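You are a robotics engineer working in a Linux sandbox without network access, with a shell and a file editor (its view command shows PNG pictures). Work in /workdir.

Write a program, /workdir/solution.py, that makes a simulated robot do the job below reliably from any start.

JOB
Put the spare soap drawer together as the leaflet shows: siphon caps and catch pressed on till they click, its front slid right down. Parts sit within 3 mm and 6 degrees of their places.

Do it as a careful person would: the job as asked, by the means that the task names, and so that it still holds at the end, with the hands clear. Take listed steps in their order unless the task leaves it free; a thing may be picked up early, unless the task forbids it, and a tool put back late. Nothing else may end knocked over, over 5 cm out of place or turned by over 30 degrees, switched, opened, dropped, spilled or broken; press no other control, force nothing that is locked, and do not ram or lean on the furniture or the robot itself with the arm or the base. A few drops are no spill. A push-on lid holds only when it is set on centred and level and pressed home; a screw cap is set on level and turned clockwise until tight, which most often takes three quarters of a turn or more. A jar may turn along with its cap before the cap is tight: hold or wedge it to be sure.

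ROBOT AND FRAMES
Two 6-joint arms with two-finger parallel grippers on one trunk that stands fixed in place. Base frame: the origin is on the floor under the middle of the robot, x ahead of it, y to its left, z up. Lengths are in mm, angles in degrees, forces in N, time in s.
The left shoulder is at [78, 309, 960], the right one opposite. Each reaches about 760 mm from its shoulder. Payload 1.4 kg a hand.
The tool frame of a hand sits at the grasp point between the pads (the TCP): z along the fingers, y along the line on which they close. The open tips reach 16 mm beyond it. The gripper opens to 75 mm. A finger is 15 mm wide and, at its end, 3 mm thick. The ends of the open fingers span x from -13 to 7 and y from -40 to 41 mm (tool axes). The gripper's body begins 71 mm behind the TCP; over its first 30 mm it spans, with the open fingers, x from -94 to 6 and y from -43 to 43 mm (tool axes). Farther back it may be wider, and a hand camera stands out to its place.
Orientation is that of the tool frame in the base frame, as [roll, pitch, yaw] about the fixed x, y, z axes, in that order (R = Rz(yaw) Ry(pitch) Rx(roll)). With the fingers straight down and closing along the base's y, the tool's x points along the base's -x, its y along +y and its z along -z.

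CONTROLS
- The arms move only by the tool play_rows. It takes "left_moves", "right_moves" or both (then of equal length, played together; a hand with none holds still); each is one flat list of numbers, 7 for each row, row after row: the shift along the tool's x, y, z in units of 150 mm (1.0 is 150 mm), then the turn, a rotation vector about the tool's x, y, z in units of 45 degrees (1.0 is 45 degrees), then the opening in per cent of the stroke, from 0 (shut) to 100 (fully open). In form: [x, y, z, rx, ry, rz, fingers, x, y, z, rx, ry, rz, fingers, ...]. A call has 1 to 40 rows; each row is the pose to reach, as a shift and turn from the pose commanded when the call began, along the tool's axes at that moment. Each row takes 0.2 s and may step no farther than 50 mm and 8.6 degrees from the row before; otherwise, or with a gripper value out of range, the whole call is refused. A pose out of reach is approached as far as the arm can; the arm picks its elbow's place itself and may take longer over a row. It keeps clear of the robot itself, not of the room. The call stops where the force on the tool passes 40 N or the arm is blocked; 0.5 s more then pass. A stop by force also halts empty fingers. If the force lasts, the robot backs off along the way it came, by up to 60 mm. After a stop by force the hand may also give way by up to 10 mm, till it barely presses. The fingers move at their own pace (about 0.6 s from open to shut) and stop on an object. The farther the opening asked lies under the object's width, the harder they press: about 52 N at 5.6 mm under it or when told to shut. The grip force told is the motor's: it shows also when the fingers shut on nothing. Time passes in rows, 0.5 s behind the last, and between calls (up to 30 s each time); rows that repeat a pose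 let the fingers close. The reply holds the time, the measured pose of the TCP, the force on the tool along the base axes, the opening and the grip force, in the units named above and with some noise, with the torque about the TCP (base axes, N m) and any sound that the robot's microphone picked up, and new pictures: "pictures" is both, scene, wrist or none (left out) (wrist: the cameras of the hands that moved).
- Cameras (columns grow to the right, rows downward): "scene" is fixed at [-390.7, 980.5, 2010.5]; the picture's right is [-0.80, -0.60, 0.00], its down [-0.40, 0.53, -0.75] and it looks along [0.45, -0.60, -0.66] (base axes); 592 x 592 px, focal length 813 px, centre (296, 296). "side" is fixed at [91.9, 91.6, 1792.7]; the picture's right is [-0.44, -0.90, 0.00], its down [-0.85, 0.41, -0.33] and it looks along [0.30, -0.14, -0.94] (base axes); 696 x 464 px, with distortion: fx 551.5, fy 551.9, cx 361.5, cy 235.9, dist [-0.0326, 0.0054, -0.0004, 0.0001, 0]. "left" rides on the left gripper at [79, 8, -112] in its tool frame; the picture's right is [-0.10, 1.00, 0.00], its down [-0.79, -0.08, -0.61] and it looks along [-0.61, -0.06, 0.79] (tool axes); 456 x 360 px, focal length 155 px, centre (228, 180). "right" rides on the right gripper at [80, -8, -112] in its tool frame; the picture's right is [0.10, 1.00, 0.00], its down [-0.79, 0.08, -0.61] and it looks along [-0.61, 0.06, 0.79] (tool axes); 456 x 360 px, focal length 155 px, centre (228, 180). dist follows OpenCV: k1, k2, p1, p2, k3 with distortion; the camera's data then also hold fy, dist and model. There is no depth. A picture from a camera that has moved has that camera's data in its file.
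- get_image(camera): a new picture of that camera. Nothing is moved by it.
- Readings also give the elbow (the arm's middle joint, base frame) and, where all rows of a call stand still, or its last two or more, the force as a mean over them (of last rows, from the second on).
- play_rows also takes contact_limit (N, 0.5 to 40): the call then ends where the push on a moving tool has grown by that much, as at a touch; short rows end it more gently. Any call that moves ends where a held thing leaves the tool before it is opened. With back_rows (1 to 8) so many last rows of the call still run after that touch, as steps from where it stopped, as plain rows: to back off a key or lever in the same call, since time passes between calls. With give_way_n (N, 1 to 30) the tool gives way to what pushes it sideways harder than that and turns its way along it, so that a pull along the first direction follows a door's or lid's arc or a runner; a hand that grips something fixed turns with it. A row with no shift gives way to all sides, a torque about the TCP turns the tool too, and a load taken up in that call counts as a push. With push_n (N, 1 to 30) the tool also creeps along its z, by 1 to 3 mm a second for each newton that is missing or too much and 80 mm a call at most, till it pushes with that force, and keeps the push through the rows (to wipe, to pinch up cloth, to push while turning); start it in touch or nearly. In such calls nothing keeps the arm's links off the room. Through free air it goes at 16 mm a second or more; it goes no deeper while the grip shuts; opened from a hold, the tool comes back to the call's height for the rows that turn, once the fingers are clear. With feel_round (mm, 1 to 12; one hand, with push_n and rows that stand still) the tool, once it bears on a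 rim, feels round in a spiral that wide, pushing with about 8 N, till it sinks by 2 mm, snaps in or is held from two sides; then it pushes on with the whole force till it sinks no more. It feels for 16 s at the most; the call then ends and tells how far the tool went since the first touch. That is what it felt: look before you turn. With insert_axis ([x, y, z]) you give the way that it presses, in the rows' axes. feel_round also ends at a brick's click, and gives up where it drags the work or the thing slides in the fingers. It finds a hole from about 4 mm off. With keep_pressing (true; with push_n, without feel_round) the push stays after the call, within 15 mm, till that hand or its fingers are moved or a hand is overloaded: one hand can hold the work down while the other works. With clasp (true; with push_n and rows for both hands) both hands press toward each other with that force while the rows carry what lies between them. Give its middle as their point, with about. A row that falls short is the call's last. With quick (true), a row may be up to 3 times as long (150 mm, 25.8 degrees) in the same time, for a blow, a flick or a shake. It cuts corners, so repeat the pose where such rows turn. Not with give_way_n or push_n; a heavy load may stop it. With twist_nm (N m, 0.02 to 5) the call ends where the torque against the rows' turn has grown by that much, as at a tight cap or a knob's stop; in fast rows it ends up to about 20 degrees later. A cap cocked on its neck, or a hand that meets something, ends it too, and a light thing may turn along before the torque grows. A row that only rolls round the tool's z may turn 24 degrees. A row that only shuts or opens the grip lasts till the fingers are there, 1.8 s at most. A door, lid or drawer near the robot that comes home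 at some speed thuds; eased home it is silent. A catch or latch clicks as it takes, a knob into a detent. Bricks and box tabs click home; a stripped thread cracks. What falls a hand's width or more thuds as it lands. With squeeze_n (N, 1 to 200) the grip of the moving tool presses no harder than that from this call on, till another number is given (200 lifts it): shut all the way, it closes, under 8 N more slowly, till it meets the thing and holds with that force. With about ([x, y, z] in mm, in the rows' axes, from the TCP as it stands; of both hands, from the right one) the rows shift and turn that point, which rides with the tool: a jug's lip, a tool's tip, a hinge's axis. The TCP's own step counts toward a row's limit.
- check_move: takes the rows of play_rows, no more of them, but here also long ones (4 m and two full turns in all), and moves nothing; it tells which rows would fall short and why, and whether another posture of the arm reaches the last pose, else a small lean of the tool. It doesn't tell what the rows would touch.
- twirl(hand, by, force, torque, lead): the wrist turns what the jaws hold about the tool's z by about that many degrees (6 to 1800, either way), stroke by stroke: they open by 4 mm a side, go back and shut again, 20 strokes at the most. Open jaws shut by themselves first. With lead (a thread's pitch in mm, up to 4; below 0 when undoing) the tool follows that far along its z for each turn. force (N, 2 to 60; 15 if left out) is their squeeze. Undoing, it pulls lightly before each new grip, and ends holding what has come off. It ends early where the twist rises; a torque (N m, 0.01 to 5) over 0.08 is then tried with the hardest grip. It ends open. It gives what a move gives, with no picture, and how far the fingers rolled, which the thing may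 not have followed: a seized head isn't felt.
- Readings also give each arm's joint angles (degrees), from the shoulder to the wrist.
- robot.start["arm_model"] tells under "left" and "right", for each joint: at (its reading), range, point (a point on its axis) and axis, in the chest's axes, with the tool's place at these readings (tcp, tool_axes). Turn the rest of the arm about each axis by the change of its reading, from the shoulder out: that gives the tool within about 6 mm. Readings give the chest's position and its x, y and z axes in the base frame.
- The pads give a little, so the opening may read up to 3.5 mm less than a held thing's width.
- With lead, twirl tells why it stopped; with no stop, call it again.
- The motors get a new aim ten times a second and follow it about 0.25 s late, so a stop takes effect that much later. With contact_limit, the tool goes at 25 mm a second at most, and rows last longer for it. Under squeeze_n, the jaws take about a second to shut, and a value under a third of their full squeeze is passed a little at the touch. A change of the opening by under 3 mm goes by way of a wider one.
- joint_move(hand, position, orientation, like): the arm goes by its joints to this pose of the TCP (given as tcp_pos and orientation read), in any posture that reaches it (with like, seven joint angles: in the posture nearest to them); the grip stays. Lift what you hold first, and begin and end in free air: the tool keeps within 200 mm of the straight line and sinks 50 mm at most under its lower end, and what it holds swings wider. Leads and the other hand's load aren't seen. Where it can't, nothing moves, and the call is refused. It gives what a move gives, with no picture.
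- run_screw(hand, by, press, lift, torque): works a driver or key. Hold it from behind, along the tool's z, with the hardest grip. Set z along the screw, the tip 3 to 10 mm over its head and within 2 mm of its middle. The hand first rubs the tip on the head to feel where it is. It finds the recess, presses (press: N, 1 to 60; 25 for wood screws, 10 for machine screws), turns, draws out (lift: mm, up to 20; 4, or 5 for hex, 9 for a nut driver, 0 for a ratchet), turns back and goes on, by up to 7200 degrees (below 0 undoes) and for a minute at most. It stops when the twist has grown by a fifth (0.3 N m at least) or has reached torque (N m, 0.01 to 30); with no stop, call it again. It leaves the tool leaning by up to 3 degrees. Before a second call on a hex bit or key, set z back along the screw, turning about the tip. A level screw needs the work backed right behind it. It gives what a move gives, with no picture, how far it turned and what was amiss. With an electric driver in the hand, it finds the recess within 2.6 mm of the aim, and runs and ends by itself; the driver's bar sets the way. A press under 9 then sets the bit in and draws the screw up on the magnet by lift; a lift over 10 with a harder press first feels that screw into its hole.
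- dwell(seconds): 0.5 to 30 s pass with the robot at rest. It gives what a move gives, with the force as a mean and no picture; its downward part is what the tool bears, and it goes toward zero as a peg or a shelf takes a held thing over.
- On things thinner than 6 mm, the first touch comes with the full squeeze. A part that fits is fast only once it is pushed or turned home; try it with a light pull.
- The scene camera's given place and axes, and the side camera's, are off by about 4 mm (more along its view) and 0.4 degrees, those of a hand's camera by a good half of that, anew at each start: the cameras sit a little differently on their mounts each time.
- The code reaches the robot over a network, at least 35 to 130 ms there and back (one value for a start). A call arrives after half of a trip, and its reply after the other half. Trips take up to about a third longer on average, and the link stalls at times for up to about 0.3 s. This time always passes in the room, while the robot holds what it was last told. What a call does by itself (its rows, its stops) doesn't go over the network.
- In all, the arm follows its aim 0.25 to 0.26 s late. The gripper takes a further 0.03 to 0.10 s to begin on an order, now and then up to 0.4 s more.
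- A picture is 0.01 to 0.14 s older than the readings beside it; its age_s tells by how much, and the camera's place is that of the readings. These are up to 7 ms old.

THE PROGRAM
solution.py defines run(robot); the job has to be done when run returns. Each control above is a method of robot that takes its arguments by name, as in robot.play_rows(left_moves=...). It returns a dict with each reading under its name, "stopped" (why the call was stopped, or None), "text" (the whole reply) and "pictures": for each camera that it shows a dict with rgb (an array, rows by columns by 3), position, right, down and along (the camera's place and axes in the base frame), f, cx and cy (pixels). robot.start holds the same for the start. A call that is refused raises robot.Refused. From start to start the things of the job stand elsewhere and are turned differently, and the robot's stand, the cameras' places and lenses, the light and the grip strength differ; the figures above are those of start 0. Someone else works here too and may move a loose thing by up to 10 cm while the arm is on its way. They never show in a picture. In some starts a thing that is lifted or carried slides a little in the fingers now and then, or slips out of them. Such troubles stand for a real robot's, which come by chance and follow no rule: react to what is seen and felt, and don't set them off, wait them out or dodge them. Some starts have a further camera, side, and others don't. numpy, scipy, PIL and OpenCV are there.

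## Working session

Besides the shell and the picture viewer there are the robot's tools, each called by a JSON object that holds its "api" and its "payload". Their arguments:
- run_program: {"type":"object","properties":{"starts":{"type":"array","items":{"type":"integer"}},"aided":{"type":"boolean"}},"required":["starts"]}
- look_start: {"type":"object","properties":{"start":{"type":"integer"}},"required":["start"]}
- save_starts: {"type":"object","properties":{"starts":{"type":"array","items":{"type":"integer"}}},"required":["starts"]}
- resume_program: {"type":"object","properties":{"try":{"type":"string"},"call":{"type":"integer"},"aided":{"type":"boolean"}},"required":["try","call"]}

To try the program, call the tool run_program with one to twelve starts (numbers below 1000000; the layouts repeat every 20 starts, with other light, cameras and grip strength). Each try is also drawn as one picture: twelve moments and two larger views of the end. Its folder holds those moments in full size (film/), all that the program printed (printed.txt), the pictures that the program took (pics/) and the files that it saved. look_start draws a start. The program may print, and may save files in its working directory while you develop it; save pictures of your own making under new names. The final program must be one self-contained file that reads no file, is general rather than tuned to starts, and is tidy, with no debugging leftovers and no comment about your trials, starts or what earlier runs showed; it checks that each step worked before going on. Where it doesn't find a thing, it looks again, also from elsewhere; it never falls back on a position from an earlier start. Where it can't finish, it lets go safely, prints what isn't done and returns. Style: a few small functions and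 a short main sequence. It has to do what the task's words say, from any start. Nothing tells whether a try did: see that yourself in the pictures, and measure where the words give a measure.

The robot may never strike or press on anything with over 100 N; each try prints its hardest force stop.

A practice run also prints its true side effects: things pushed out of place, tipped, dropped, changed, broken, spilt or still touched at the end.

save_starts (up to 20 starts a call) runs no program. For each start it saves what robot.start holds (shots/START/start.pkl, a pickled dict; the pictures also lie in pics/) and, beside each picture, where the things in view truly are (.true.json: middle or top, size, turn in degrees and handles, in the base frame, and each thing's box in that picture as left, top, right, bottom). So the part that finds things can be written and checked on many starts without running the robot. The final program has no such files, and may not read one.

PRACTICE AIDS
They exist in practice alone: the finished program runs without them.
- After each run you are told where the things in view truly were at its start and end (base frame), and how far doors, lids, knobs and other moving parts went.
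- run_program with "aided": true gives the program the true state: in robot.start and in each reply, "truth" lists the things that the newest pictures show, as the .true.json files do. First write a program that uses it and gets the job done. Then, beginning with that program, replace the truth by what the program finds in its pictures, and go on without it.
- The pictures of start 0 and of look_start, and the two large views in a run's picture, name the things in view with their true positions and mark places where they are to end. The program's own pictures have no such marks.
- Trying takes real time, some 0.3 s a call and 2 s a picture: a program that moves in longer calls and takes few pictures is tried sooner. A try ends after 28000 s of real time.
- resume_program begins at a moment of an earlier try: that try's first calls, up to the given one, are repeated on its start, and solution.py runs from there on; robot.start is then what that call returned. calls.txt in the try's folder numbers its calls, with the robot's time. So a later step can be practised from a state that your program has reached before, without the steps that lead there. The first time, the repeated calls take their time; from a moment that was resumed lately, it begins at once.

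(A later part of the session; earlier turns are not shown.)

```bash
cd /workdir; cat src/a_geometry.py src/b_models.py src/c_vision.py
```

```text
"""Puts the spare soap drawer together.

The hand cameras match solid models of the work to their pictures. That tells where the parts are,
how a part sits in the fingers, and how far each arm truly is from where its motors read it.
Lengths are in mm, angles in degrees, poses are 4 x 4 matrices in the base frame.
"""
import functools
import itertools
from collections import namedtuple
from contextlib import suppress

import cv2
import numpy as np
from scipy.linalg import block_diag
from scipy.ndimage import gaussian_filter1d
from scipy.spatial import ConvexHull
from scipy.spatial.distance import cdist
from scipy.spatial.transform import Rotation

inv, norm = np.linalg.inv, np.linalg.norm
rng = np.random.default_rng(0)


# ---------------------------------------------------------------- geometry

def pose(position=(0, 0, 0), turn=(0, 0, 0)):
    """Pose from a position and a rotation vector, or a stack of poses from stacks of them."""
    position, turn = np.broadcast_arrays(position, turn)
    T = np.zeros(turn.shape[:-1] + (4, 4))
    T[..., :3, :3] = Rotation.from_rotvec(np.array(turn, float), degrees=True).as_matrix()
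    T[..., :3, 3], T[..., 3, 3] = position, 1
    return T


def turn_of(T):
    return Rotation.from_matrix(T[..., :3, :3]).as_rotvec(degrees=True)


def apply(T, points):
    return np.asarray(points, float) @ T[:3, :3].T + T[:3, 3]


def raised(T, height):
    return pose((0, 0, height)) @ T


def upright(T):
    """T with z straight up and its y still pointing the same way on the level."""
    return pose(T[:3, 3], (0, 0, np.degrees(np.arctan2(-T[0, 1], T[1, 1]))))


def nudged(T, step):
    """T shifted by step[:3] and turned about its own origin by step[3:], in outer axes."""
    return pose(T[:3, 3] + step[:3], step[3:]) @ pose(-T[:3, 3]) @ T


def change(T0, T1):
    """The step that nudges T0 into T1."""
    return np.concatenate([(T1 - T0)[..., :3, 3], turn_of(T1 @ inv(T0))], -1)


def nudge_of(T, point):
    """Matrix that turns a small move of T in its own axes into a nudge of a point that rides with it."""
    M = block_diag(T[:3, :3], T[:3, :3])
    M[:3, 3:] = np.radians(np.cross(T[:3, :3].T, point - T[:3, 3]).T)
    return M


def doubt(*spreads):
    """Covariance from standard deviations."""
    return np.diag(np.square(spreads, dtype=float))


class Solid:
    """Convex piece of a model. The sides of a rounded one count as one face; upward faces look brighter by lit."""

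    def __init__(self, corners, colour, rounded=False, lit=0):
        self.corners, self.colour, self.lit = np.array(corners, float), np.array(colour), lit
        hull = ConvexHull(self.corners)
        self.planes, face = np.unique(hull.equations.round(4) + 0.0, axis=0, return_inverse=True)
        self.faces = np.array([hash((rounded and abs(p[2]) < 0.9) or tuple(p)) ^ hash(colour) for p in self.planes])
        self.faces[rounded & (abs(self.planes[:, 2]) < 0.9)] ^= hash(tuple(self.corners.flat))
        self.edges = np.array([[*np.delete(hull.simplices[i], k), face[i], face[j]]
                               for i, others in enumerate(hull.neighbors)
                               for k, j in enumerate(others) if face[i] < face[j]])


def box(xs, ys, zs, colour, lit=0):
    return Solid(list(itertools.product(xs, ys, zs)), colour, lit=lit)


def rod(x, y, radius, zs, colour, bevel=0):
    rings = (radius, zs[0]), (radius, zs[1] - bevel), (radius - bevel, zs[1])
    return Solid([(x + r * np.cos(a), y + r * np.sin(a), z) for a in np.arange(16) * np.pi / 8 for r, z in rings],
                 colour, True)


def slab(half_x, half_y, radius, zs, colour):
    """Flat piece with round corners."""
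    return Solid([(i * (half_x - radius * (1 - np.cos(a))), j * (half_y - radius * (1 - np.sin(a))), z)
                  for i in (-1, 1) for j in (-1, 1) for a in np.linspace(0, np.pi / 2, 5) for z in zs], colour, True)


class Body:
    """Solids that move as one, with their pose T (None while it is unknown)."""

    def __init__(self, solids, T=None):
        self.solids, self.T = solids, T
        self.corners = np.concatenate([solid.corners for solid in solids])
        self.planes = np.concatenate([solid.planes for solid in solids])
        self.first_planes = np.cumsum([0] + [len(solid.planes) for solid in solids[:-1]])

    def clearance(self, points):
        """How far each point is from the body at least; below 0 inside."""
        planes = self.planes @ inv(self.T)
        return np.maximum.reduceat(planes[:, :3] @ points.T + planes[:, 3:], self.first_planes).min(0)

    def apart(self, T0, T1):
        """How far two poses of the body differ at its worst corner. A turn that looks the same counts as none."""
        return cdist(apply(T0, self.corners), apply(T1, self.corners)).min(0).max()


def wire(solids, spacing):
    """Points along the edges of solids."""
    ends = np.concatenate([solid.corners[solid.edges[:, :2]] for solid in solids])
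    points = np.concatenate([np.linspace(a, b, int(norm(b - a) / spacing) + 2) for a, b in ends])
    return np.unique(points.round(1), axis=0)

# ---------------------------------------------------------------- models

WOOD, WHITE, SLATE, BLACK = (180, 160, 126), (165, 165, 157), (85, 90, 92), (40, 40, 40)
GREEN, BLUE, ORANGE, SILVER = (60, 115, 73), (52, 95, 138), (220, 150, 104), (135, 143, 147)
GREYS = [SLATE, SILVER, BLACK]
PALETTE = [WOOD, GREEN, BLUE, ORANGE] + GREYS


def board_solids():
    """The work board with its holders. Its origin is the middle of its top."""
    holders = [box((20.4, 79.6), (y + s * 1.85, y + s * 10), (-1, 18), SLATE) for y in (200, 275) for s in (-1, 1)]
    return [slab(110, 320, 15, (-7.4, 0), SLATE)] + holders


def stand_solids():
    """The low stands of the caps and the catch, in the board's frame."""
    return [rod(x, y, radius, (-1, 9), SLATE) for x, y, radius in ((5, -200, 15.5), (70, -200, 15.5), (-70, -194.5, 4))]


def surrounding_solids():
    """The bench and the room that the leaflet may take, in the board's frame."""
    return [box((-200, 600), (-520, 520), (-50, -10), WOOD), box((178, 400), (-300, 300), (-10, 280), WHITE)]


def level_at(x, y):
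    """The height of the board or the bench at a place, all in the board's frame."""
    return np.where((abs(x) < 110) & (abs(y) < 320), 0, -10)


def drawer_solids():
    """The bare drawer, its front toward -y."""
    wide, long, high = (-64.7, 64.7), (-120, 139.7), (2.7, 55.9)
    walls = [((-64.7, -62.25), long), ((62.25, 64.7), long), ((8.7, 11.35), long), (wide, (-120, -117.5)),
             (wide, (137.2, 139.7)), ((10, 64.7), (8.6, 11.25)), ((-74, 74), (-123.1, -120.3))]
    solids = [box(xs, ys, high, WHITE, 30) for xs, ys in walls] + [box(wide, long, (2.7, 5.3), WHITE)]
    solids += [rod(36.8, 123.9, 9.15, (4, 55.6), WHITE), rod(36.8, 123.9, 3.55, (55, 64.5), WHITE)]
    for y, colour in ((60, GREEN), (-25, BLUE)):
        solids += [rod(36.7, y, 5, (4, 41.2), WHITE), rod(36.7, y, 2.45, (40, 41.25), BLACK),
                   rod(36.7, y, 11.1, (4, 7.9), colour)]
    for y, s, xs in itertools.product((-20, 100), (-1, 1), ((-63, -57), (3.5, 10))):
        funnel = [(x, y + s * a, z) for x in xs for a, z in ((2.25, 47.6), (5.5, 47.6), (3.9, 54.4), (5.2, 54.4))]
        solids += [box(xs, (y + s * 2.25, y + s * 5.5), (4, 47.6), WHITE), Solid(funnel, WHITE, lit=30)]
    return solids + [box((-38, -15), (y - 2.4, y + 2.4), (4, 5.4), SLATE) for y in (-74.8, -65.2)]


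def finger_solids(width, mirror):
    """The fingers at an opening, in the tool frame."""
    solids = []
    for s in (-1, 1):
        knee_back, base_back = (11.05, 22) if s == mirror else (9.95, 22.4)
        tip = [(-5.4, 0.16, 16), (5.7, 0.16, 16), (5.7, 2.7, 16), (-5.4, 2.7, 16)]
        knee = [(-21.2, 0.1, -3.3), (0.55, 0.1, -3.3), (0.55, knee_back, -3.3), (-21.2, 2.1, -3.3)]
        base = [(-70, 5.1, -52), (8, 2.75, -52), (8, base_back, -52), (-70, 7.1, -52)]
        solids += [Solid([(x, s * (width / 2 + y), z) for x, y, z in end + knee], BLACK) for end in (tip, base)]
    for solid in solids:
        solid.faces[:] = 1
    return solids


def palm_solids(width):
    """The gripper's body and the fingers' carriages, generously."""
    carriages = [box((-94, 10), (s * (width / 2 + 2), s * 72), (-71, -48), BLACK) for s in (-1, 1)]
    return [box((-94, 10), (-72, 72), (-200, -66), BLACK)] + carriages


PLINTH = [box((-200, 166), (-433, 433), (805, 866), BLACK)]   # the robot's own, in the base frame


@functools.cache
def hand_points(width):
    """Points on the hand and its camera in the tool frame, and the room that each one needs."""
    fingers = wire(finger_solids(width, 1), 4)
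    profile = (8, -115), (8, -150), (76, -143), (110, -117), (96, -99)
    camera = Solid([(x, y, z) for x, z in profile for y in (-26, 26)], BLACK)
    body = wire([box((-94, 8), (-50, 50), (-180, -71), BLACK), camera,
                 box((-75, 8), (-width / 2 - 23, width / 2 + 23), (-71, -52), BLACK)], 10)
    points = np.r_[fingers, body]
    return points, np.interp(-points[:, 2], (-16, 60), (1.8, 6))


def cap_solids(colour):
    bell, stem = rod(0, 0, 9.65, (0.5, 37), colour), rod(0, 0, 5.9, (36, 69.2), colour, 2)
    return [bell, rod(0, 0, 7.9, (36, 37.05), BLACK), stem]


def catch_solids():
    return [rod(0, 0, 9, (0, 17.7), ORANGE, 0.9), box((0, 31.2), (-7.5, 7.5), (14, 17.7), ORANGE)]


def plate_solids(colour):
    return [box((-34.4, 34.4), (-1.5, 1.5), (0, 53.7), colour), box((-15.9, 15.9), (-1.5, 1.5), (50, 74.3), colour)]


def cover_solids():
    holes = [rod(x, y, 6.7, (4, 4.85), SLATE) for x, y in ((-29.3, 0), (46, 12), (46, -12))]
    plate, tab = box((-61.8, 61.8), (-24.55, 24.55), (3, 4.8), BLUE), box((-7.3, 21.6), (-2.45, 2.45), (4, 27.8), BLUE)
    return [plate, tab] + holes


def front_solids():
    panel = Solid([(x, y, z) for a, b in ((0, 3), (0.9, 0.9), (3, 0)) for x in (a - 3.7, 12 - a)
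                   for y in (a - 81.4, 81.4 - a) for z in (b, 78.8 - b)], SLATE, lit=75)
    panel.faces[:] = abs(panel.planes[:, 1]) > 0.9
    panel.faces += 7
    rails = [box((-11.4, -3), (s * 67.8, s * 80.6), (0, 60.4), SLATE, 75) for s in (-1, 1)]
    crossbar = box((-11.4, -3), (-80.6, 80.6), (55.6, 60.4), SLATE, 75)
    return [panel, *rails, crossbar, box((10, 12.05), (-45, 45), (15.5, 36.9), SLATE, 40)]


LOOSE, STANDING, FIXED = doubt(4, 4, 3, 3, 3, 3), doubt(3, 3, 0.3, 0.3, 0.3, 4), doubt(1, 0.3, 0.3, 0.3, 0.3, 0.3)


class Grasp:
    """The tool's pose in a part's frame, how wide the part is there, and how unwelcome the hold is."""

    def __init__(self, T, width, cost):
        self.T, self.width, self.cost = T, width, cost


def grasps_for(grips, twins):
    """Tool poses, at many leans and depths, for grips given as (point, direction of closing, width, cost)."""
    return [Grasp(pose(point, (0, 0, yaw - 90 + flip)) @ pose(turn=(0, pitch, 0)) @ pose((4.2 - 0.3 * z, 0, -z)),
                  width, cost + z / 5)
            for point, yaw, width, cost in grips for flip in (0, 180)[:1 + (twins % 2)]
            for pitch in range(0, 360, 8) for z in (4, 8, 12)]


class Part(Body):
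    """A loose part, its origin in the middle of its foot.

    seat: its place in the drawer's frame; stroke: from how far above that it slides in;
    grips, rescues: where it is held, and where else once it has fallen; twins: in how many turns it looks the same;
    push: the force that sends it home; leeway: how far over its seat it has passed all that it could catch on,
    or None if a click tells that; holder: its slot in the board's frame; stands: whether it can do without one."""

    def __init__(self, name, solids, colour, seat, stroke, grips,
                 rescues=(), twins=1, push=10, leeway=None, holder=None, stands=True):
        super().__init__(solids)
        self.name, self.colour, self.seat, self.stroke = name, colour, seat, stroke
        self.push, self.leeway, self.clicks, self.holder, self.stands = push, leeway, leeway is None, holder, stands
        self.doubt, self.seated, self.failed = FIXED, False, []
        self.twins = pose(turn=np.outer(np.arange(twins) * 360 / twins, (0, 0, 1)))
        self.grasps, self.rescues = grasps_for(grips, twins), grasps_for(rescues, twins)

    @property
    def fallen(self):
        return bool(self.T[2, 2] < 0.9)

    @property
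    def low(self):
        return bool(self.fallen or self.corners[:, 2].max() < 20)


def make_parts():
    """The parts in the order of the leaflet."""
    forward = 0, 0, -90
    cap = dict(stroke=35, grips=[((0, 0, 58), 90, 11.5, 0)], twins=24, push=22)
    plate = dict(stroke=51, grips=[((0, 0, 67), 90, 3, 0)], twins=2, leeway=14, stands=False)
    return [
        Part("green cap", cap_solids(GREEN), GREEN, pose((36.7, 60, 7)), holder=pose((5, -200, 0)), **cap),
        Part("blue cap", cap_solids(BLUE), BLUE, pose((36.7, -25, 7)), holder=pose((70, -200, 0)), **cap),
        Part("cover", cover_solids(), BLUE, pose((36.75, -54.35, 46), forward), stroke=30, leeway=2,
             grips=[((7.1, 0, 20), 90, 4.9, 0), ((7.1, 0, 20), 0, 29.3, 1)]),
        Part("comb", plate_solids(BLACK), BLACK, pose((-26.8, 100, 4.2)), holder=pose((50, 275, 0)), **plate),
        Part("flap", plate_solids(SLATE), SLATE, pose((-26.8, -20, 4.2)), holder=pose((50, 200, 0)), **plate),
        Part("catch", catch_solids(), ORANGE, pose((36.8, 123.9, 55.6), forward), stroke=9, push=15,
             grips=[((0, 0, 14.5), 90, 18.2, 0), ((11.2, 0, 14.5), 0, 40.6, 7)]),
        Part("front", front_solids(), SILVER, pose((0, -128.3, 0.9), forward), stroke=55.5, push=13, leeway=12,
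             grips=[((4.15, 0, 71), 0, 15.8, 0)], rescues=[((-13.2, y, 36), 90, 12.8, 8) for y in (-74.2, 74.2)])]


# ---------------------------------------------------------------- seeing

class View:
    """One picture, with its camera's pose T and the bodies that are expected in it; riders move with it."""

    def __init__(self, picture, T, scene, riders=()):
        self.rgb, self.scene, self.riders, self._T, self.doubt = picture["rgb"], scene, riders, T, None
        self.f, self.centre = picture["f"], np.array([picture["cx"], picture["cy"]])
        self.size = np.array(self.rgb.shape[1::-1])
        self.smooth = cv2.GaussianBlur(self.rgb.astype(np.float32), (0, 0), 0.6)
        self.slopes = [cv2.Scharr(self.smooth, -1, *d, scale=1 / 32) for d in ((1, 0), (0, 1))]
        sharp, soft = (np.hypot(*[cv2.GaussianBlur(s[..., 1], (0, 0), k) for s in self.slopes]) for k in (0.1, 1))
        crest = (soft > 8) & (soft >= cv2.dilate(soft, np.ones((3, 3))))
        self.blur = np.clip(np.percentile(sharp[crest] / soft[crest], 30) ** 2 - 1, 0.3, 1.6) ** -0.5

    @property
    def T(self):
        return self._T

    @T.setter
    def T(self, T):
        for body in self.riders:
            body.T = T @ inv(self._T) @ body.T
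        self._T = T

    def project(self, points):
        local = apply(inv(self.T), points)
        return local[..., :2] / np.maximum(local[..., 2:], 1) * self.f + self.centre

    def rays(self, pixels):
        return np.c_[(pixels - self.centre) / self.f, np.ones(len(pixels))]

    def cast(self, pixels, scene):
        """Face label, inverse depth and colour of what each pixel should show."""
        rays, (u, v) = self.rays(pixels).T, pixels.T.copy()
        label, near, colour = np.zeros(len(u), int), np.zeros(len(u)), np.tile(WOOD, (len(u), 1))
        for index, body in enumerate((body for body in scene if body.T is not None), 1):
            eye = inv(body.T) @ self.T
            starts = np.cumsum([0] + [len(solid.corners) for solid in body.solids[:-1]])
            outline = self.project(apply(body.T, body.corners))
            bounds = zip(np.minimum.reduceat(outline, starts), np.maximum.reduceat(outline, starts))
            for solid, ((u0, v0), (u1, v1)) in zip(body.solids, bounds):
                inside = np.flatnonzero((u > u0) & (u < u1) & (v > v0) & (v < v1))
                planes = solid.planes @ eye
                front = planes[:, 3] > 0
                if len(inside) and front.any():
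                    depth = -(planes[:, :3] / (planes[:, 3:] + 1e-9)) @ rays[:, inside]
                    entry = depth[front].min(0)
                    hit = entry > np.maximum(depth[~front].max(0), near[inside])
                    face, inside = np.flatnonzero(front)[depth[front][:, hit].argmin(0)], inside[hit]
                    label[inside], near[inside] = solid.faces[face] ^ (64 * index), entry[hit]
                    colour[inside] = solid.colour + solid.lit * (solid.planes[face, :3] @ body.T[2, :3, None] > 0.3)
        return label, near, colour

    def edge_points(self, body, spacing, source=None):
        """Points on the visible edges of a body, with their normals in the picture."""
        ends, eye = [], inv(body.T) @ self.T[:, 3]
        for k, solid in enumerate(body.solids):
            a, b, left, right = solid.edges.T
            front = solid.planes @ eye > 0
            shown = (front[left] != front[right]) | (front[left] & (solid.faces[left] != solid.faces[right]))
            ends.append(np.stack([solid.corners[a[shown]], solid.corners[b[shown]]], 1))
            if source is not None: source.append(np.c_[np.full(shown.sum(), k), a[shown], b[shown]])  #DEV
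        ends = apply(body.T, np.concatenate(ends))
        lengths = norm(np.diff(self.project(ends), axis=1)[:, 0], axis=1)
        counts = np.clip(lengths / spacing + np.arange(len(ends)) * 0.618 % 1, 0, 150).astype(int)
        edge = np.repeat(np.arange(len(ends)), counts)
        along = (np.concatenate([np.arange(n) for n in counts]) + 0.5) / counts[edge]
        spans = ends[edge, 1] - ends[edge, 0]
        points = ends[edge, 0] + along[:, None] * spans
        pixels, depth = self.project(points), apply(inv(self.T), points)[:, 2]
        normals = (self.project(points + 1e-3 * spans) - pixels)[:, ::-1] * [1, -1]
        normals /= norm(normals, axis=1, keepdims=True) + 1e-12
        keep = np.flatnonzero((depth > 20) & ((pixels > 5) & (pixels < self.size - 5)).all(1))
        sides = np.concatenate([pixels[keep] + s * normals[keep] for s in (-0.05, 0.05)])
        label, near = (x.reshape(2, -1) for x in self.cast(sides, self.scene)[:2])
        keep = keep[(label[0] != label[1]) & (near.min(0) * (depth[keep] - 1) < 1)]
        if source is not None: source[:] = [np.concatenate(source)[edge[keep]], along[keep]]  #DEV
        return points[keep], normals[keep]

    def edge_scores(self, points, normals, shifts):
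        """How well the picture, shifted along each normal, shows the run of faces expected there."""
        n, pixels, across = len(points), self.project(points), np.arange(-3.375, 3.4, 0.25)
        label, _, colour = self.cast((pixels[:, None] + across[:, None] * normals[:, None]).reshape(-1, 2), self.scene)
        places = np.where(np.diff(label.reshape(n, -1)) != 0, across[1:] - 0.125, np.inf)
        nearest = np.arange(n)[:, None], np.abs(places).argsort(1)[:, :3]
        places, contrast = places[nearest], np.diff(colour.reshape(n, -1, 3), axis=1)[nearest]
        contrast = contrast - 0.8 * contrast.mean(2, keepdims=True)
        used = np.isfinite(places)
        places = np.where(used, places, 0)
        where = pixels[:, None, None] + (places[..., None] + shifts)[..., None] * normals[:, None, None] - 0.5
        where = where.reshape(n, -1, 2).astype(np.float32)
        slope = sum(cv2.remap(s, where, None, cv2.INTER_CUBIC) * normals[:, k, None, None]
                    for k, s in enumerate(self.slopes)).reshape(n, 3, -1, 3)
        agrees = used[..., None] & ((slope * contrast[:, :, None]).sum(3) >= 0)
        slope = (slope * agrees[..., None]).reshape(n, 3, -1)
        overlap = np.exp(-0.5 * ((places[:, None] - places[..., None]) / self.blur) ** 2)
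        overlap = overlap * used[:, None] * used[..., None] + 0.05 * np.eye(3)
        energy = (slope * (inv(overlap) @ slope)).reshape(n, 3, len(shifts), 3).sum((1, 3))
        return np.sqrt(energy / 3), 1 / used.sum(1).clip(1)

    def jacobian(self, points, normals, origin):
        """Pixels that each edge moves along its normal for each mm and degree of a nudge about origin."""
        local = apply(inv(self.T), points)
        pull = np.c_[normals, -(normals * local[:, :2]).sum(1) / local[:, 2]] * self.f / local[:, 2:]
        pull = pull @ self.T[:3, :3].T
        return np.c_[pull, np.radians(np.cross(points - origin, pull))]


def best_peaks(scores, shifts, expected, width):
    """Place and strength of the likeliest peak in each row of scores."""
    middle = scores[:, 1:-1]
    peak = (middle >= scores[:, :-2]) & (middle > scores[:, 2:])
    merit = peak * middle / (middle + 8) * np.exp(-0.5 * ((shifts[1:-1] - expected[:, None]) / width) ** 2)
    row, k = np.arange(len(scores)), merit.argmax(1) + 1
    before, top, after = scores[row, k - 1], scores[row, k], scores[row, k + 1]
    fraction = np.clip(0.5 * (before - after) / np.minimum(before - 2 * top + after, -1e-6), -0.5, 0.5)
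    return shifts[k] + fraction * (shifts[1] - shifts[0]), top * (merit.max(1) > 0)


def rough_step(J, scores, share, shifts, covariance):
    """Draws ever narrower clouds of steps and gives the one that puts most edges on edges."""
    merit = (scores ** 2 / (scores ** 2 + 100) * share[:, None]).astype(np.float32)
    root, rows = np.linalg.cholesky(covariance), np.arange(len(J)) * len(shifts)
    best = rng.normal(size=(60, len(root)))
    for width in np.geomspace(max(shifts[-1] / 6, 0.8), 0.5, 6):
        table = gaussian_filter1d(merit, 2 * width, axis=1, mode="constant")
        table[:, [0, -1]] = table.mean(1, keepdims=True)
        spread = np.linalg.cholesky(np.cov(best.T) + 1e-6 * np.eye(len(root)))
        draws = best[rng.integers(len(best), size=1200)] + 0.7 * rng.normal(size=(1200, len(root))) @ spread.T
        index = np.clip(2 * (draws @ (J @ root).T - shifts[0]) + 0.5, 0, len(shifts) - 1).astype(int)
        total = table.ravel()[rows + index].sum(1) - 0.3 * (draws ** 2).sum(1)
        best = draws[np.argsort(-total)[:60]]
    return root @ best[0]


Fit = namedtuple("Fit", "shares merits covariance")


def fit(views, bodies, doubts, spacing=1.5):
    """Moves the view or bodies named in doubts till the edges of the bodies lie on those in the pictures.

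    Gives for each body the share of its edges that do and by how many points that beats half, and the doubt left."""
    starts, covariance = {mover: mover.T for mover in doubts}, block_diag(*doubts.values())
    prior, narrowing = inv(covariance), 1
    for _ in range(6):
        edges = [(view, body, *view.edge_points(body, spacing)) for view in views for body in bodies]
        edges = [edge for edge in edges if len(edge[2])]
        if sum(len(points) for _, _, points, _ in edges) < 10:
            return Fit(np.zeros(len(bodies)), np.full(len(bodies), -np.inf), covariance)
        J = np.block([[view.jacobian(points, normals, mover.T[:3, 3]) * ((mover is body) - (mover is view))
                       for mover in doubts] for view, body, points, normals in edges])
        reach = np.clip(np.ceil(3 * narrowing * np.percentile(((J @ covariance) * J).sum(1), 80) ** 0.5), 3, 30)
        shifts = np.arange(-reach, reach + 0.1, 0.5)
        scores, share = map(np.concatenate, zip(*[view.edge_scores(*edge, shifts) for view, _, *edge in edges]))
        back = np.concatenate([change(mover.T, start) for mover, start in starts.items()])
        step = rough_step(J, scores, share, shifts, covariance * narrowing ** 2) if reach > 3 else 0 * back
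        for width in np.geomspace(1.5, 0.7, 5):
            found, strength = best_peaks(scores, shifts, J @ step, width)
            miss = (found - J @ step) / width
            weight = share * strength ** 2 / (strength ** 2 + 9) / (1 + (miss / 0.6) ** 2) ** 2 / width ** 2
            left = inv((J.T * weight) @ J + prior)
            step = left @ (J.T @ (weight * found) + prior @ back)
        for mover, part in zip(doubts, step.reshape(-1, 6)):
            mover.T = nudged(mover.T, part)
        moved = np.percentile(abs(J @ step), 90)
        if moved < 0.6:
            break
        narrowing *= min(0.5, moved / reach)
    owner = np.concatenate([[bodies.index(body)] * len(points) for _, body, points, _ in edges])
    matched = (abs(found - J @ step) < 0.7) & (strength > 1.5)
    hits, counts = (np.bincount(owner, weights, len(bodies)) for weights in (matched, None))
    return Fit(hits / (counts + 5), hits - counts / 2, left)
```

```bash
cd /workdir; cat src/c_zfind.py src/d_chain.py src/e_arm.py
```

```text
# ---------------------------------------------------------------- finding

def tone(rgb):
    """Two measures of hue and one of brightness, each in units of its usual scatter."""
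    return np.log(np.float32(rgb) + 4) @ np.float32([[12, 0, 0], [-12, -12, 4], [0, 12, 0]])


def likeness(tones, *colours):
    """From 0 to 1: how surely each tone is one of these colours rather than another of the palette."""
    distance = np.stack([((tones - shade) ** 2).sum(-1) for shade in tone(PALETTE)])
    weight = np.exp(0.5 * (distance.min(0) - distance))
    return weight[[PALETTE.index(colour) for colour in colours]].sum(0) / weight.sum(0)


@functools.lru_cache(3)
def balanced_tones(view):
    """The tones of a picture with its colour cast taken out, by the wood of the bench."""
    tones = tone(view.smooth)
    wood = np.r_[tones[likeness(tones, WOOD) > 0.5], [tone(WOOD)]]
    return tones - np.median(wood, 0) + tone(WOOD)


def stands_out(views, part):
    """The share of the part's visible surface that looks more like it than like what would be seen behind it."""
    votes = [np.ones(10)]
    for view in views:
        pixels = np.mgrid[0:view.size[0]:2, 0:view.size[1]:2].T.reshape(-1, 2)
        pixels = pixels[view.cast(pixels + 0.5, [part])[1] > 0]
        own, behind = (tone(view.cast(pixels + 0.5, scene)[2]) for scene in
                       (view.scene, [body for body in view.scene if body is not part]))
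        seen, way = balanced_tones(view)[pixels[:, 1], pixels[:, 0]] - behind, own - behind
        votes.append(((seen * way).sum(1) > 0.3 * (way * way).sum(1))[norm(way, axis=1) > 2])
    return np.concatenate(votes).mean()


class Clues:
    """How much each pixel of a view speaks for a thing of this colour; what the scene explains says nothing."""

    def __init__(self, view, colour):
        self.view, tones = view, balanced_tones(view)
        own, possible = likeness(tones, colour), likeness(tones, *(GREYS if colour in GREYS else [colour]))
        grid = np.mgrid[1:view.size[0]:2, 1:view.size[1]:2].T
        label, _, expected = (x.reshape(*grid.shape[:2], -1) for x in view.cast(grid.reshape(-1, 2), view.scene))
        alike = (likeness(tone(expected), colour) > 0.5) | (expected == BLACK).all(2)
        outline = cv2.morphologyEx(np.float32(label % 9973), cv2.MORPH_GRADIENT, np.ones((2, 2))) > 0
        self.shown, unknown = (1 - cv2.dilate(cv2.resize(np.float32(mask), view.size), np.ones((3, 3)))
                               for mask in (alike, outline))
        self.faces = np.array([0.3 * own + 0.4 * (possible - 1), own - 0.4]) * self.shown
        self.telling, self.possible = self.shown * unknown, possible
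        slopes = np.array([norm(np.cos(angle) * view.slopes[0] + np.sin(angle) * view.slopes[1], axis=2)
                           for angle in np.arange(8) * np.pi / 8], np.float32)
        top = slopes.max(0) + 1e-3
        strength = top ** 2 / (top ** 2 + (1 + view.smooth.mean(2) / 18) ** 2)
        self.sharp = (slopes / top) ** 8 * strength * cv2.dilate(possible, np.ones((5, 5))) * self.telling
        self.lure = (self.sharp.max(0) * cv2.dilate(own + 0.05, np.ones((5, 5)))).astype(float) ** 2 + 1e-9

    def coloured(self, points):
        """The share of these points that have the colour, where nothing else explains it."""
        pixels = np.float32(self.view.project(points))[None]
        return cv2.remap(self.possible * self.shown, pixels, None, cv2.INTER_NEAREST).mean()

    def propose(self, sketch, rests):
        """Slides each resting pose along till one of its edges lies on a promising pixel."""
        view, n = self.view, len(rests)
        row, column = np.divmod(rng.choice(self.lure.size, n, p=self.lure.ravel() / self.lure.sum()), view.size[0])
        rays = view.rays(np.c_[column, row] + 0.5) @ view.T[:3, :3].T
        points = (rests[:, :3] @ np.c_[rng.choice(sketch.points, n), np.ones(n)][..., None])[..., 0] - view.T[:3, 3]
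        return pose(rays * points[:, 2:] / np.minimum(rays[:, 2:], -0.2) - points) @ rests

    def judge(self, sketch, poses, blur):
        """For each pose, how much of the colour and of the edges it explains, give or take blur pixels."""
        view, local = self.view, np.float32(inv(self.view.T) @ poses)

        def seen(image, layer, points):
            pixels = view.f * points[:, :2] / np.maximum(points[:, 2:], 20) + view.centre[:, None]
            u, v = np.clip(pixels, 0, view.size[:, None] - 1).astype(int).transpose(1, 0, 2)
            return image[layer, v, u] * (u > 0) * (v > 0) * (u < view.size[0] - 1) * (v < view.size[1] - 1)

        points, spans, left, right, spots, normals = (local[:, :3, :3] @ np.float32(vectors.T) for vectors in (
            sketch.points, sketch.spans, sketch.left, sketch.right, sketch.spots, sketch.normals))
        points, spots = points + local[:, :3, 3:], spots + local[:, :3, 3:]
        left, right = (left * points).sum(1) < 0, (right * points).sum(1) < 0
        du, dv = (view.f * (spans - spans[:, 2:] * points / points[:, 2:]) / points[:, 2:]).transpose(1, 0, 2)[:2]
        length = np.hypot(du, dv) * ((left != right) | (left & sketch.creased))
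        area = sketch.area * np.maximum(-(normals * spots).sum(1), 0) * view.f ** 2 / np.maximum(spots[:, 2], 20) ** 3
        edges = np.array([cv2.GaussianBlur(cv2.dilate(layer, np.ones((2 * blur - 1,) * 2)), (0, 0), blur / 2)
                          for layer in self.sharp]) - 0.15 * self.telling
        direction, lit = np.rint(np.arctan2(du, -dv) * 8 / np.pi) % 8, poses[:, 2, :3] @ sketch.normals.T > 0.7
        on_edges, on_faces = seen(edges, direction.astype(int), points), seen(self.faces, lit.astype(int), spots)
        return (length * on_edges + area * on_faces / 6).sum(1)


class Sketch:
    """A thin sample of the edges and faces of solids, by which thousands of poses are judged at once."""

    def __init__(self, solids, count=150):
        edges, faces = [], []
        for solid in solids:
            edges += [[*solid.corners[[a, b]], *solid.planes[[i, j], :3],
                       [solid.faces[i] != solid.faces[j] or solid.planes[[i, j], 2].max() == 1] * 3]
                      for a, b, i, j in solid.edges]
            hull = ConvexHull(solid.corners)
            faces += [[*solid.corners[k], plane[:3]] for k, plane in zip(hull.simplices, hull.equations)]
        edges, faces = np.array(edges), np.array(faces)
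        lengths = norm(edges[:, 1] - edges[:, 0], axis=1)
        areas = norm(np.cross(faces[:, 1] - faces[:, 0], faces[:, 2] - faces[:, 0]), axis=1) / 2
        edges, faces = (x[np.searchsorted(size.cumsum(), (np.arange(count) + 0.5) / count * size.sum())]
                        for x, size in ((edges, lengths), (faces, areas)))
        spans = edges[:, 1] - edges[:, 0]
        self.points = edges[:, 0] + rng.random((count, 1)) * spans
        self.spans = spans / norm(spans, axis=1, keepdims=True) * lengths.sum() / count
        self.left, self.right, self.creased = edges[:, 2], edges[:, 3], edges[:, 4, 0] > 0
        self.spots = (rng.dirichlet((1, 1, 1), count)[..., None] * faces[:, :3]).sum(1)
        self.normals, self.area = faces[:, 3], areas.sum() / count


def guesses(clues, body, rests, allowed):
    """A few distinct poses that explain the clues well. They are bred from these resting poses."""
    sketch = Sketch(body.solids)
    scale = np.repeat([1, 40 / norm(sketch.points, axis=1).max()], 3) * [2, 2, 0.7, 0.7, 0.7, 3]

    def judge(poses, blur):
        return sum(clue.judge(sketch, poses, blur) for clue in clues) - 1e6 * ~allowed(poses[:, :3, 3])

    poses = np.concatenate([clue.propose(sketch, rests) for clue in clues])
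    poses = poses[allowed(poses[:, :3, 3])]
    if len(poses) < 40:
        return []
    poses = poses[np.argsort(-judge(poses, 5))[:40]]
    for blur in (5, 5, 4, 4, 3, 3, 2, 2, 1, 1, 1):
        steps = rng.normal(size=(40, 40, 6)) * rng.random((40, 40, 1)) * scale * blur
        steps[:, 0] = 0
        brood = pose(turn=steps[..., 3:].reshape(-1, 3)).reshape(40, 40, 4, 4) @ poses[:, None]
        brood[..., :3, 3] = poses[:, None, :3, 3] + steps[..., :3]
        scores = judge(brood.reshape(-1, 4, 4), blur).reshape(40, 40)
        poses = brood[np.arange(40), scores.argmax(1)]
    distinct = []
    for T in poses[np.argsort(-scores.max(1))]:
        new = all(body.apart(T, other) > 7 for other in distinct)
        if new and max(clue.coloured(apply(T, sketch.spots)) for clue in clues) > 0.5:
            distinct.append(T)
    return distinct[:6]


def best_fit(views, body, poses, spread=LOOSE, spacing=1.5):
    """Fits the body from each of these poses and leaves it at the best. Gives the share of its edges that fit."""
    results = [(-np.inf, 0, None)]
    for body.T in list(poses):
        (share,), (merit,), _ = fit(views, [body], {body: spread}, spacing)
        phantom = isinstance(body, Part) and stands_out(views, body) < 0.4
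        results.append((-1e6, 0, body.T) if phantom or not share else (merit, share, body.T))
    _, share, body.T = max(results, key=lambda result: result[0])
    return share


def attitudes(body, way, count):
    """Random poses for a body to rest in at height 0: roughly upright (way 1), on its side (0) or upside down (-1)."""
    hull = ConvexHull(body.corners)
    sides = np.array([pose((0, 0, -plane[3]), Rotation.align_vectors([0, 0, -1], plane[:3])[0].as_rotvec(degrees=True))
                      for plane in hull.equations])
    a, b, c = body.corners[hull.simplices.T]
    areas = norm(np.cross(b - a, c - a), axis=1) * (sides[:, 2, 2].round() == way)
    return rng.choice(sides, count, p=areas / areas.sum())


def way_round(views, part):
    """Tries the part as it was found and half turned, and leaves it the way that suits the single pictures better.

    Gives the share of its edges that fit, and how near the other way came, from 0 to 1."""
    half_turn, ways = pose((part.corners.min(0) + part.corners.max(0)) * (1, 1, 0), (0, 0, 180)), []
    for start in (part.T, part.T @ half_turn):
        share, merit, T = best_fit(views, part, [start]), 1, part.T
        for view in views * bool(share):
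            part.T = T
            merit += max(0, fit([view], [part], {part: LOOSE / 9}).merits[0])
        ways.append((merit, share, T))
    (rival, _, _), (merit, share, part.T) = sorted(ways, key=lambda way: way[0])
    return share, rival / merit * (len(part.twins) == 1)


def find(views, part, scene, attempt):
    """Looks for a part near the cameras: standing and, if it may have fallen, lying. Its pose is None on failure."""
    board, middle, n = scene.board.T, np.mean([view.T[:2, 3] for view in views], 0) + (60, 0), 5000

    def allowed(places):
        on_bench = (abs(places - board[:3, 3] - (-25, 0, 30)) < (205, 500, 50)).all(1)
        return on_bench & (norm(places[:, :2] - middle, axis=1) < 320)

    clues, poses = [Clues(view, part.colour) for view in views], scene.slots(part) * bool(part.failed)
    for rests in [np.eye(4)] + [attitudes(part, way, n) for way in (1, 0, -1) if attempt or part.failed]:
        levels, yaws = board[2, 3] + rng.choice([-10, 0, 0], n), rng.uniform(0, 360, n)
        poses += guesses(clues, part, pose(np.outer(levels, (0, 0, 1)), np.outer(yaws, (0, 0, 1))) @ rests, allowed)
    share, unsure = way_round(views, part) if best_fit(views, part, poses) else (0, 1)
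    if share > 0.5 and unsure < 0.8 + 0.1 * attempt:
        come_to_rest(views, part, scene, share)
    else:
        part.T = None
    debug("find", None, views[-1], part=part, share=share, n=len(poses), unsure=unsure)  #DEV


def come_to_rest(views, part, scene, share):
    """Takes a part to sit in a slot or to stand level if that fits about as well as the pose that was found."""
    found, (seat, *holders) = part.T, scene.slots(part)
    x, y, _ = found[:3, 3] - scene.board.T[:3, 3]
    level = raised(upright(found), scene.board.T[2, 3] + level_at(x, y) - found[2, 3])
    part.seated = not part.clicks and part.apart(found, seat) < 3
    places = [(seat, FIXED, 4, 0.15), *((holder, FIXED, 10, 0.4) for holder in holders), (level, STANDING, 12, 0.15)]
    for place, part.doubt, within, loss in places:
        if part.apart(found, place) < within and best_fit(views, part, [place], 4 * part.doubt) > share - loss:
            return
    part.T, part.doubt = found, LOOSE


# ---------------------------------------------------------------- arms

class Chain:
    """The kinematics of one arm. It takes single postures and poses as well as stacks of them."""

    def __init__(self, model, chest):
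        turning = np.any(model["axis"], axis=1)
        self.at, self.range, self.axes = (np.array(model[key])[turning] for key in ("at", "range", "axis"))
        self.points = np.array(model["point"])[turning] + chest
        self.tool = pose(np.add(model["tcp"], chest), turn_of(np.transpose(model["tool_axes"])))

    def forward(self, joints, point=(0, 0, 0)):
        """The tool's pose, and the nudge that a degree of each joint gives to a point of the tool."""
        T, axes, pivots = np.eye(4), [], []
        for angle, pivot, axis in zip((joints - self.at).T, self.points, self.axes):
            T = T @ pose(pivot, np.multiply.outer(angle, axis)) @ pose(-pivot)
            axes.append(T[..., :3, :3] @ axis)
            pivots.append(T[..., :3, :] @ [*pivot, 1])
        T = T @ self.tool
        shifts = np.radians(np.cross(axes, T[..., :3, :] @ [*point, 1] - pivots))
        return T, np.moveaxis(np.concatenate([shifts, axes], -1), 0, -1)

    def inverse(self, goal):
        """Joint angles that give the tool this pose; nan where there are none."""
        joints = np.tile([0, 30, 100, 40, 90, 0.0], goal.shape[:-2] + (1,))
        for _ in range(14):
            T, J = self.forward(joints)
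            step = np.linalg.solve(J + 1e-9 * np.eye(6), change(T, goal)[..., None])[..., 0]
            size = abs(step[..., :5]).max(-1, keepdims=True)
            joints = (joints + step / np.maximum(1, size / 30) + 180) % 360 - 180
            if size.max() < 0.01:
                break
        return np.where(size < 0.1, joints, np.nan)


class Trouble(Exception):
    """A step did not work out."""


def camera_pose(picture):
    return pose(picture["position"], turn_of(np.transpose([picture[k] for k in ("right", "down", "along")])))


class Arm:
    """One arm with its camera.

    A Kalman filter learns from each picture how the arm differs from its readings: error holds
    six joint offsets, a shift of the shoulder and a nudge of the tool in its own axes."""

    def __init__(self, robot, side, scene):
        self.robot, self.side, self.sign, self.scene = robot, side, 1 if side == "left" else -1, scene
        self.chain = Chain(robot.start["arm_model"][side], robot.start["chest position"])
        self.error, self.covariance = np.zeros(15), doubt(*np.repeat([2, 2, 8, 1, 0.3], 3))
        self.joints, self.opening, self.held, self.grip, self.gripped = None, 75, None, None, None
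        self.note(robot.start)
        self.aim = self.joints
        self.mount = self.find_mount(robot.start["pictures"][side])

    def find_mount(self, picture):
        """The camera's pose in the tool frame, from where it shows the fingers."""
        hand, spread = self.hand(np.eye(4)), doubt(2, 2, 2, 0.25, 0.25, 0.25)
        view = View(picture, inv(self.chain.forward(self.joints)[0]) @ camera_pose(picture), hand)
        best_fit([view], hand[0], pose(rng.normal(0, 3, (12, 3))), spread, 3)
        best_fit([view], hand[0], [pose(hand[0].T[:3, 3])], spread, 3)
        return inv(hand[0].T) @ view.T

    def hand(self, T):
        return [Body(finger_solids(self.width, -self.sign), T), Body(palm_solids(self.width), T)]

    def note(self, reply):
        """Takes in the readings of a reply."""
        turn = Rotation.from_euler("xyz", reply[f"{self.side}_orientation"], degrees=True).as_rotvec(degrees=True)
        joints = self.chain.inverse(pose(reply[f"{self.side}_tcp_pos"], turn))
        if self.joints is not None:
            self.covariance[:6, :6] += np.diag(abs(joints - self.joints) * [1, 1, 1, 1, 9, 1] * 0.04 ** 2)
        self.joints, self.width = joints, reply[f"{self.side}_gripper_width"]
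        self.force = np.array(reply[f"{self.side}_contact_force"])
        self.listen(reply)
        self.update()

    def listen(self, reply):
        """A part that clicks is home once it has been heard to."""
        if self.held and self.held.clicks and ("snap" in reply["text"] or "click" in reply["text"]):
            self.held.seated = True

    def update(self):
        """Works out the tool's pose T, and moves along what it holds."""
        self.T = self.locate(self.joints)
        if self.held:
            self.held.T = self.T @ self.grip

    def locate(self, joints):
        """Where the tool truly is at these joint readings."""
        error = self.error
        return pose(error[6:9]) @ self.chain.forward(joints + error[:6])[0] @ pose(error[9:12], error[12:])

    def solve(self, goal):
        """The joint readings at which the tool is truly at goal."""
        error = self.error
        return self.chain.inverse(pose(-error[6:9]) @ goal @ inv(pose(error[9:12], error[12:]))) - error[:6]

    def view(self):
        """Takes a picture."""
        reply, hand = self.robot.get_image(camera=self.side), self.hand(self.T)
        self.listen(reply)
        return View(reply["pictures"][self.side], self.T @ self.mount, self.scene.bodies + hand,
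                    hand + [self.held] * bool(self.held))

    def look(self):
        """Takes a picture and finds from the board and the drawer where it was taken from."""
        scene, view = self.scene, self.view()
        expected = view.T
        self.covariance[9:, 9:] += doubt(0.4, 0.4, 0.4, 0.1, 0.1, 0.1)
        J = self.chain.forward(self.joints + self.error[:6], self.mount[:3, 3])[1]
        H = np.c_[J, np.eye(6, 3), nudge_of(self.T, expected[:3, 3])]
        spread, rough = H @ self.covariance @ H.T, doubt(2, 2, 2, 0.7, 0.7, 0.7)
        tries = [(10, expected, scene.drawer.T, None)]
        for slack in (1, 2, 4, 2, 4, 8):
            _, view.T, scene.drawer.T, _ = max(tries, key=lambda result: result[0])
            doubts = {view: spread + rough * slack ** 2,
                      scene.drawer: doubt(*np.array([1, 1, 0, 0, 0, 0.3]) * slack * scene.jostled + 0.01)}
            shares, merits, left = fit([view], [scene.board, scene.drawer], doubts, 4)
            miss = change(expected, view.T)
            tries.append((merits.sum() - miss @ inv(spread + rough) @ miss, view.T, scene.drawer.T, left))
            if merits.min() > -2 and shares.max() > 0.65:
                break
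        _, view.T, scene.drawer.T, left = max(tries, key=lambda result: result[0])
        if left is not None:
            gain = self.covariance @ H.T @ inv(spread + 3 * left[:6, :6])
            self.error += gain @ change(expected, view.T)
            self.covariance -= gain @ H @ self.covariance
        debug("look", self, view, shares=shares, miss=change(expected, view.T), slack=len(tries) - 1, expected=expected, spread=spread, merits=[t[0] for t in tries])  #DEV
        scene.follow_drawer()
        self.update()
        view.riders, view.doubt = view.riders[:2], H @ self.covariance @ H.T
        view.T = self.T @ self.mount
        return view

    def rows(self, path):
        """The rows that take the aim along a path of joint readings."""
        steps = inv(self.chain.forward(self.aim)[0]) @ self.chain.forward(np.array(path))[0]
        rows = np.c_[steps[:, :3, 3] / 150, turn_of(steps) / 45, np.full(len(steps), self.opening / 0.75)]
        return {f"{self.side}_moves": rows.ravel().tolist()}

    @functools.cache
    def reaches(self, *tool):
        """Asks the robot whether the arm can come down to a tool pose, given flat, without meeting its body."""
        above, there = self.solve(pose([(0, 0, 120), (-8, 0, -4)]) @ np.reshape(tool, (4, 4)))
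        path = [*np.linspace(self.aim, above, 5)[1:], there]
        return np.isfinite(path).all() and "short" not in self.robot.check_move(**self.rows(path))["text"]

    def play(self, path):
        try:
            reply = self.robot.play_rows(**self.rows(path))
        except self.robot.Refused as refusal:
            raise Trouble(f"a move was refused ({refusal})") from refusal
        self.note(reply)
        mishap = reply["stopped"] or "out of reach" * ("out of reach" in reply["text"])
        leash = 1.8 + 0.4 * norm(self.force)   # more lag than that means that the robot has cut the rows short
        self.aim = self.joints + np.clip(path[-1] - self.joints, -leash, leash) * (not mishap)
        debug("play", self, reply=reply)  #DEV
        if mishap:
            raise Trouble(mishap)

    def sweep(self, joints, pace=25):
        """Moves the aim evenly to these joint readings, by about pace mm a row."""
        ends = self.chain.forward(np.linspace(self.aim, joints, 9))[0]
        steps = change(ends[:-1], ends[1:])
        count = int(8 * max(norm(steps[:, :3], axis=1).max() / pace, norm(steps[:, 3:], axis=1).max() / 7.5)) + 2
        path = np.linspace(self.aim, joints, count + 1)[1:]
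        for chunk in np.array_split(path, 1 + count // 22):
            self.play(chunk)

    def reach(self, goal, leans=(0, 8, -8, 16, -16)):
        """The joint readings for a pose, with the tool leant in or out by the first of these angles that works."""
        across = np.cross((0, 0, 1), goal[:3, 3] - self.chain.points[0])
        for lean in leans:
            joints = self.solve(nudged(goal, np.r_[0, 0, 0, lean * across / norm(across)]))
            if ((joints > self.chain.range[:, 0]) & (joints < self.chain.range[:, 1])).all():
                return joints
        raise Trouble("out of reach")

    def go(self, goal, pace=25):
        self.sweep(self.reach(goal), pace)

    def steer(self, goal, rise=None):
        """Closes most of the gap to goal; with rise, the aim goes up by that much whatever the gap in height.

        In free air the aim skips the play that friction gives the shoulder when it reverses."""
        step = np.clip(0.7 * change(self.T, goal), -8, 8)
        step[2] = step[2] if rise is None else rise
        turns = self.reach(nudged(self.T, step), [0]) - self.joints
        lag = (self.aim - self.joints)[1]
        if abs(turns[1]) > 0.08 and -0.7 < lag < 1 and self.force[2] < 3:
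            turns[1] += max(0.35 - lag, 0) if turns[1] > 0 else -0.7 - lag
        self.play(np.linspace(self.aim, self.aim + turns, 5)[1:])

    def settle(self, goal, within=0.4):
        """Brings the tool to goal through free air, more exactly sideways than in height.

        Every move ends a little at random, so the demands are eased from step to step."""
        for step in range(12):
            gap, slack = change(self.T, goal), within + 0.02 * step ** 2
            there = norm(gap[:2]) < slack and abs(gap[2]) < 1 + slack and norm(gap[3:]) < 1.5 * slack
            if there or (self.force[2] > 7 and gap[2] < 0):
                break
            self.steer(goal)
        debug("settle", self, gap=change(self.T, goal), steps=step)  #DEV
        if norm(change(self.T, goal)[:3]) > 4:
            raise Trouble("the hand is caught on something")

    def lower(self, path, end, force=4, stride=4):
        """Follows the poses path(height) down to end, till the tool bears with that force, or till a click.

        Gives the height reached."""
        height, stalls = self.T[2, 3] - path(0)[2, 3], 0
        while height > end + 0.7 and stalls < 8 + 2 * min(self.force[2], force):
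            if self.held and self.held.seated:
                break
            step, before = np.clip((height - end) / 2, 1.5, stride), height
            self.steer(path(height - step), -step)
            height = self.T[2, 3] - path(0)[2, 3]
            stalls = max(0, stalls + 1 - 3 * (before - height) / step)
            if self.force[2] > force and (before - height < step / 2 or self.force[2] > force + 8):
                break
        return height

    def ease(self):
        """Takes the pressure off."""
        self.sweep(self.joints, 6)

    def set_opening(self, opening):
        self.opening = opening
        self.play([self.aim] * 5)
```

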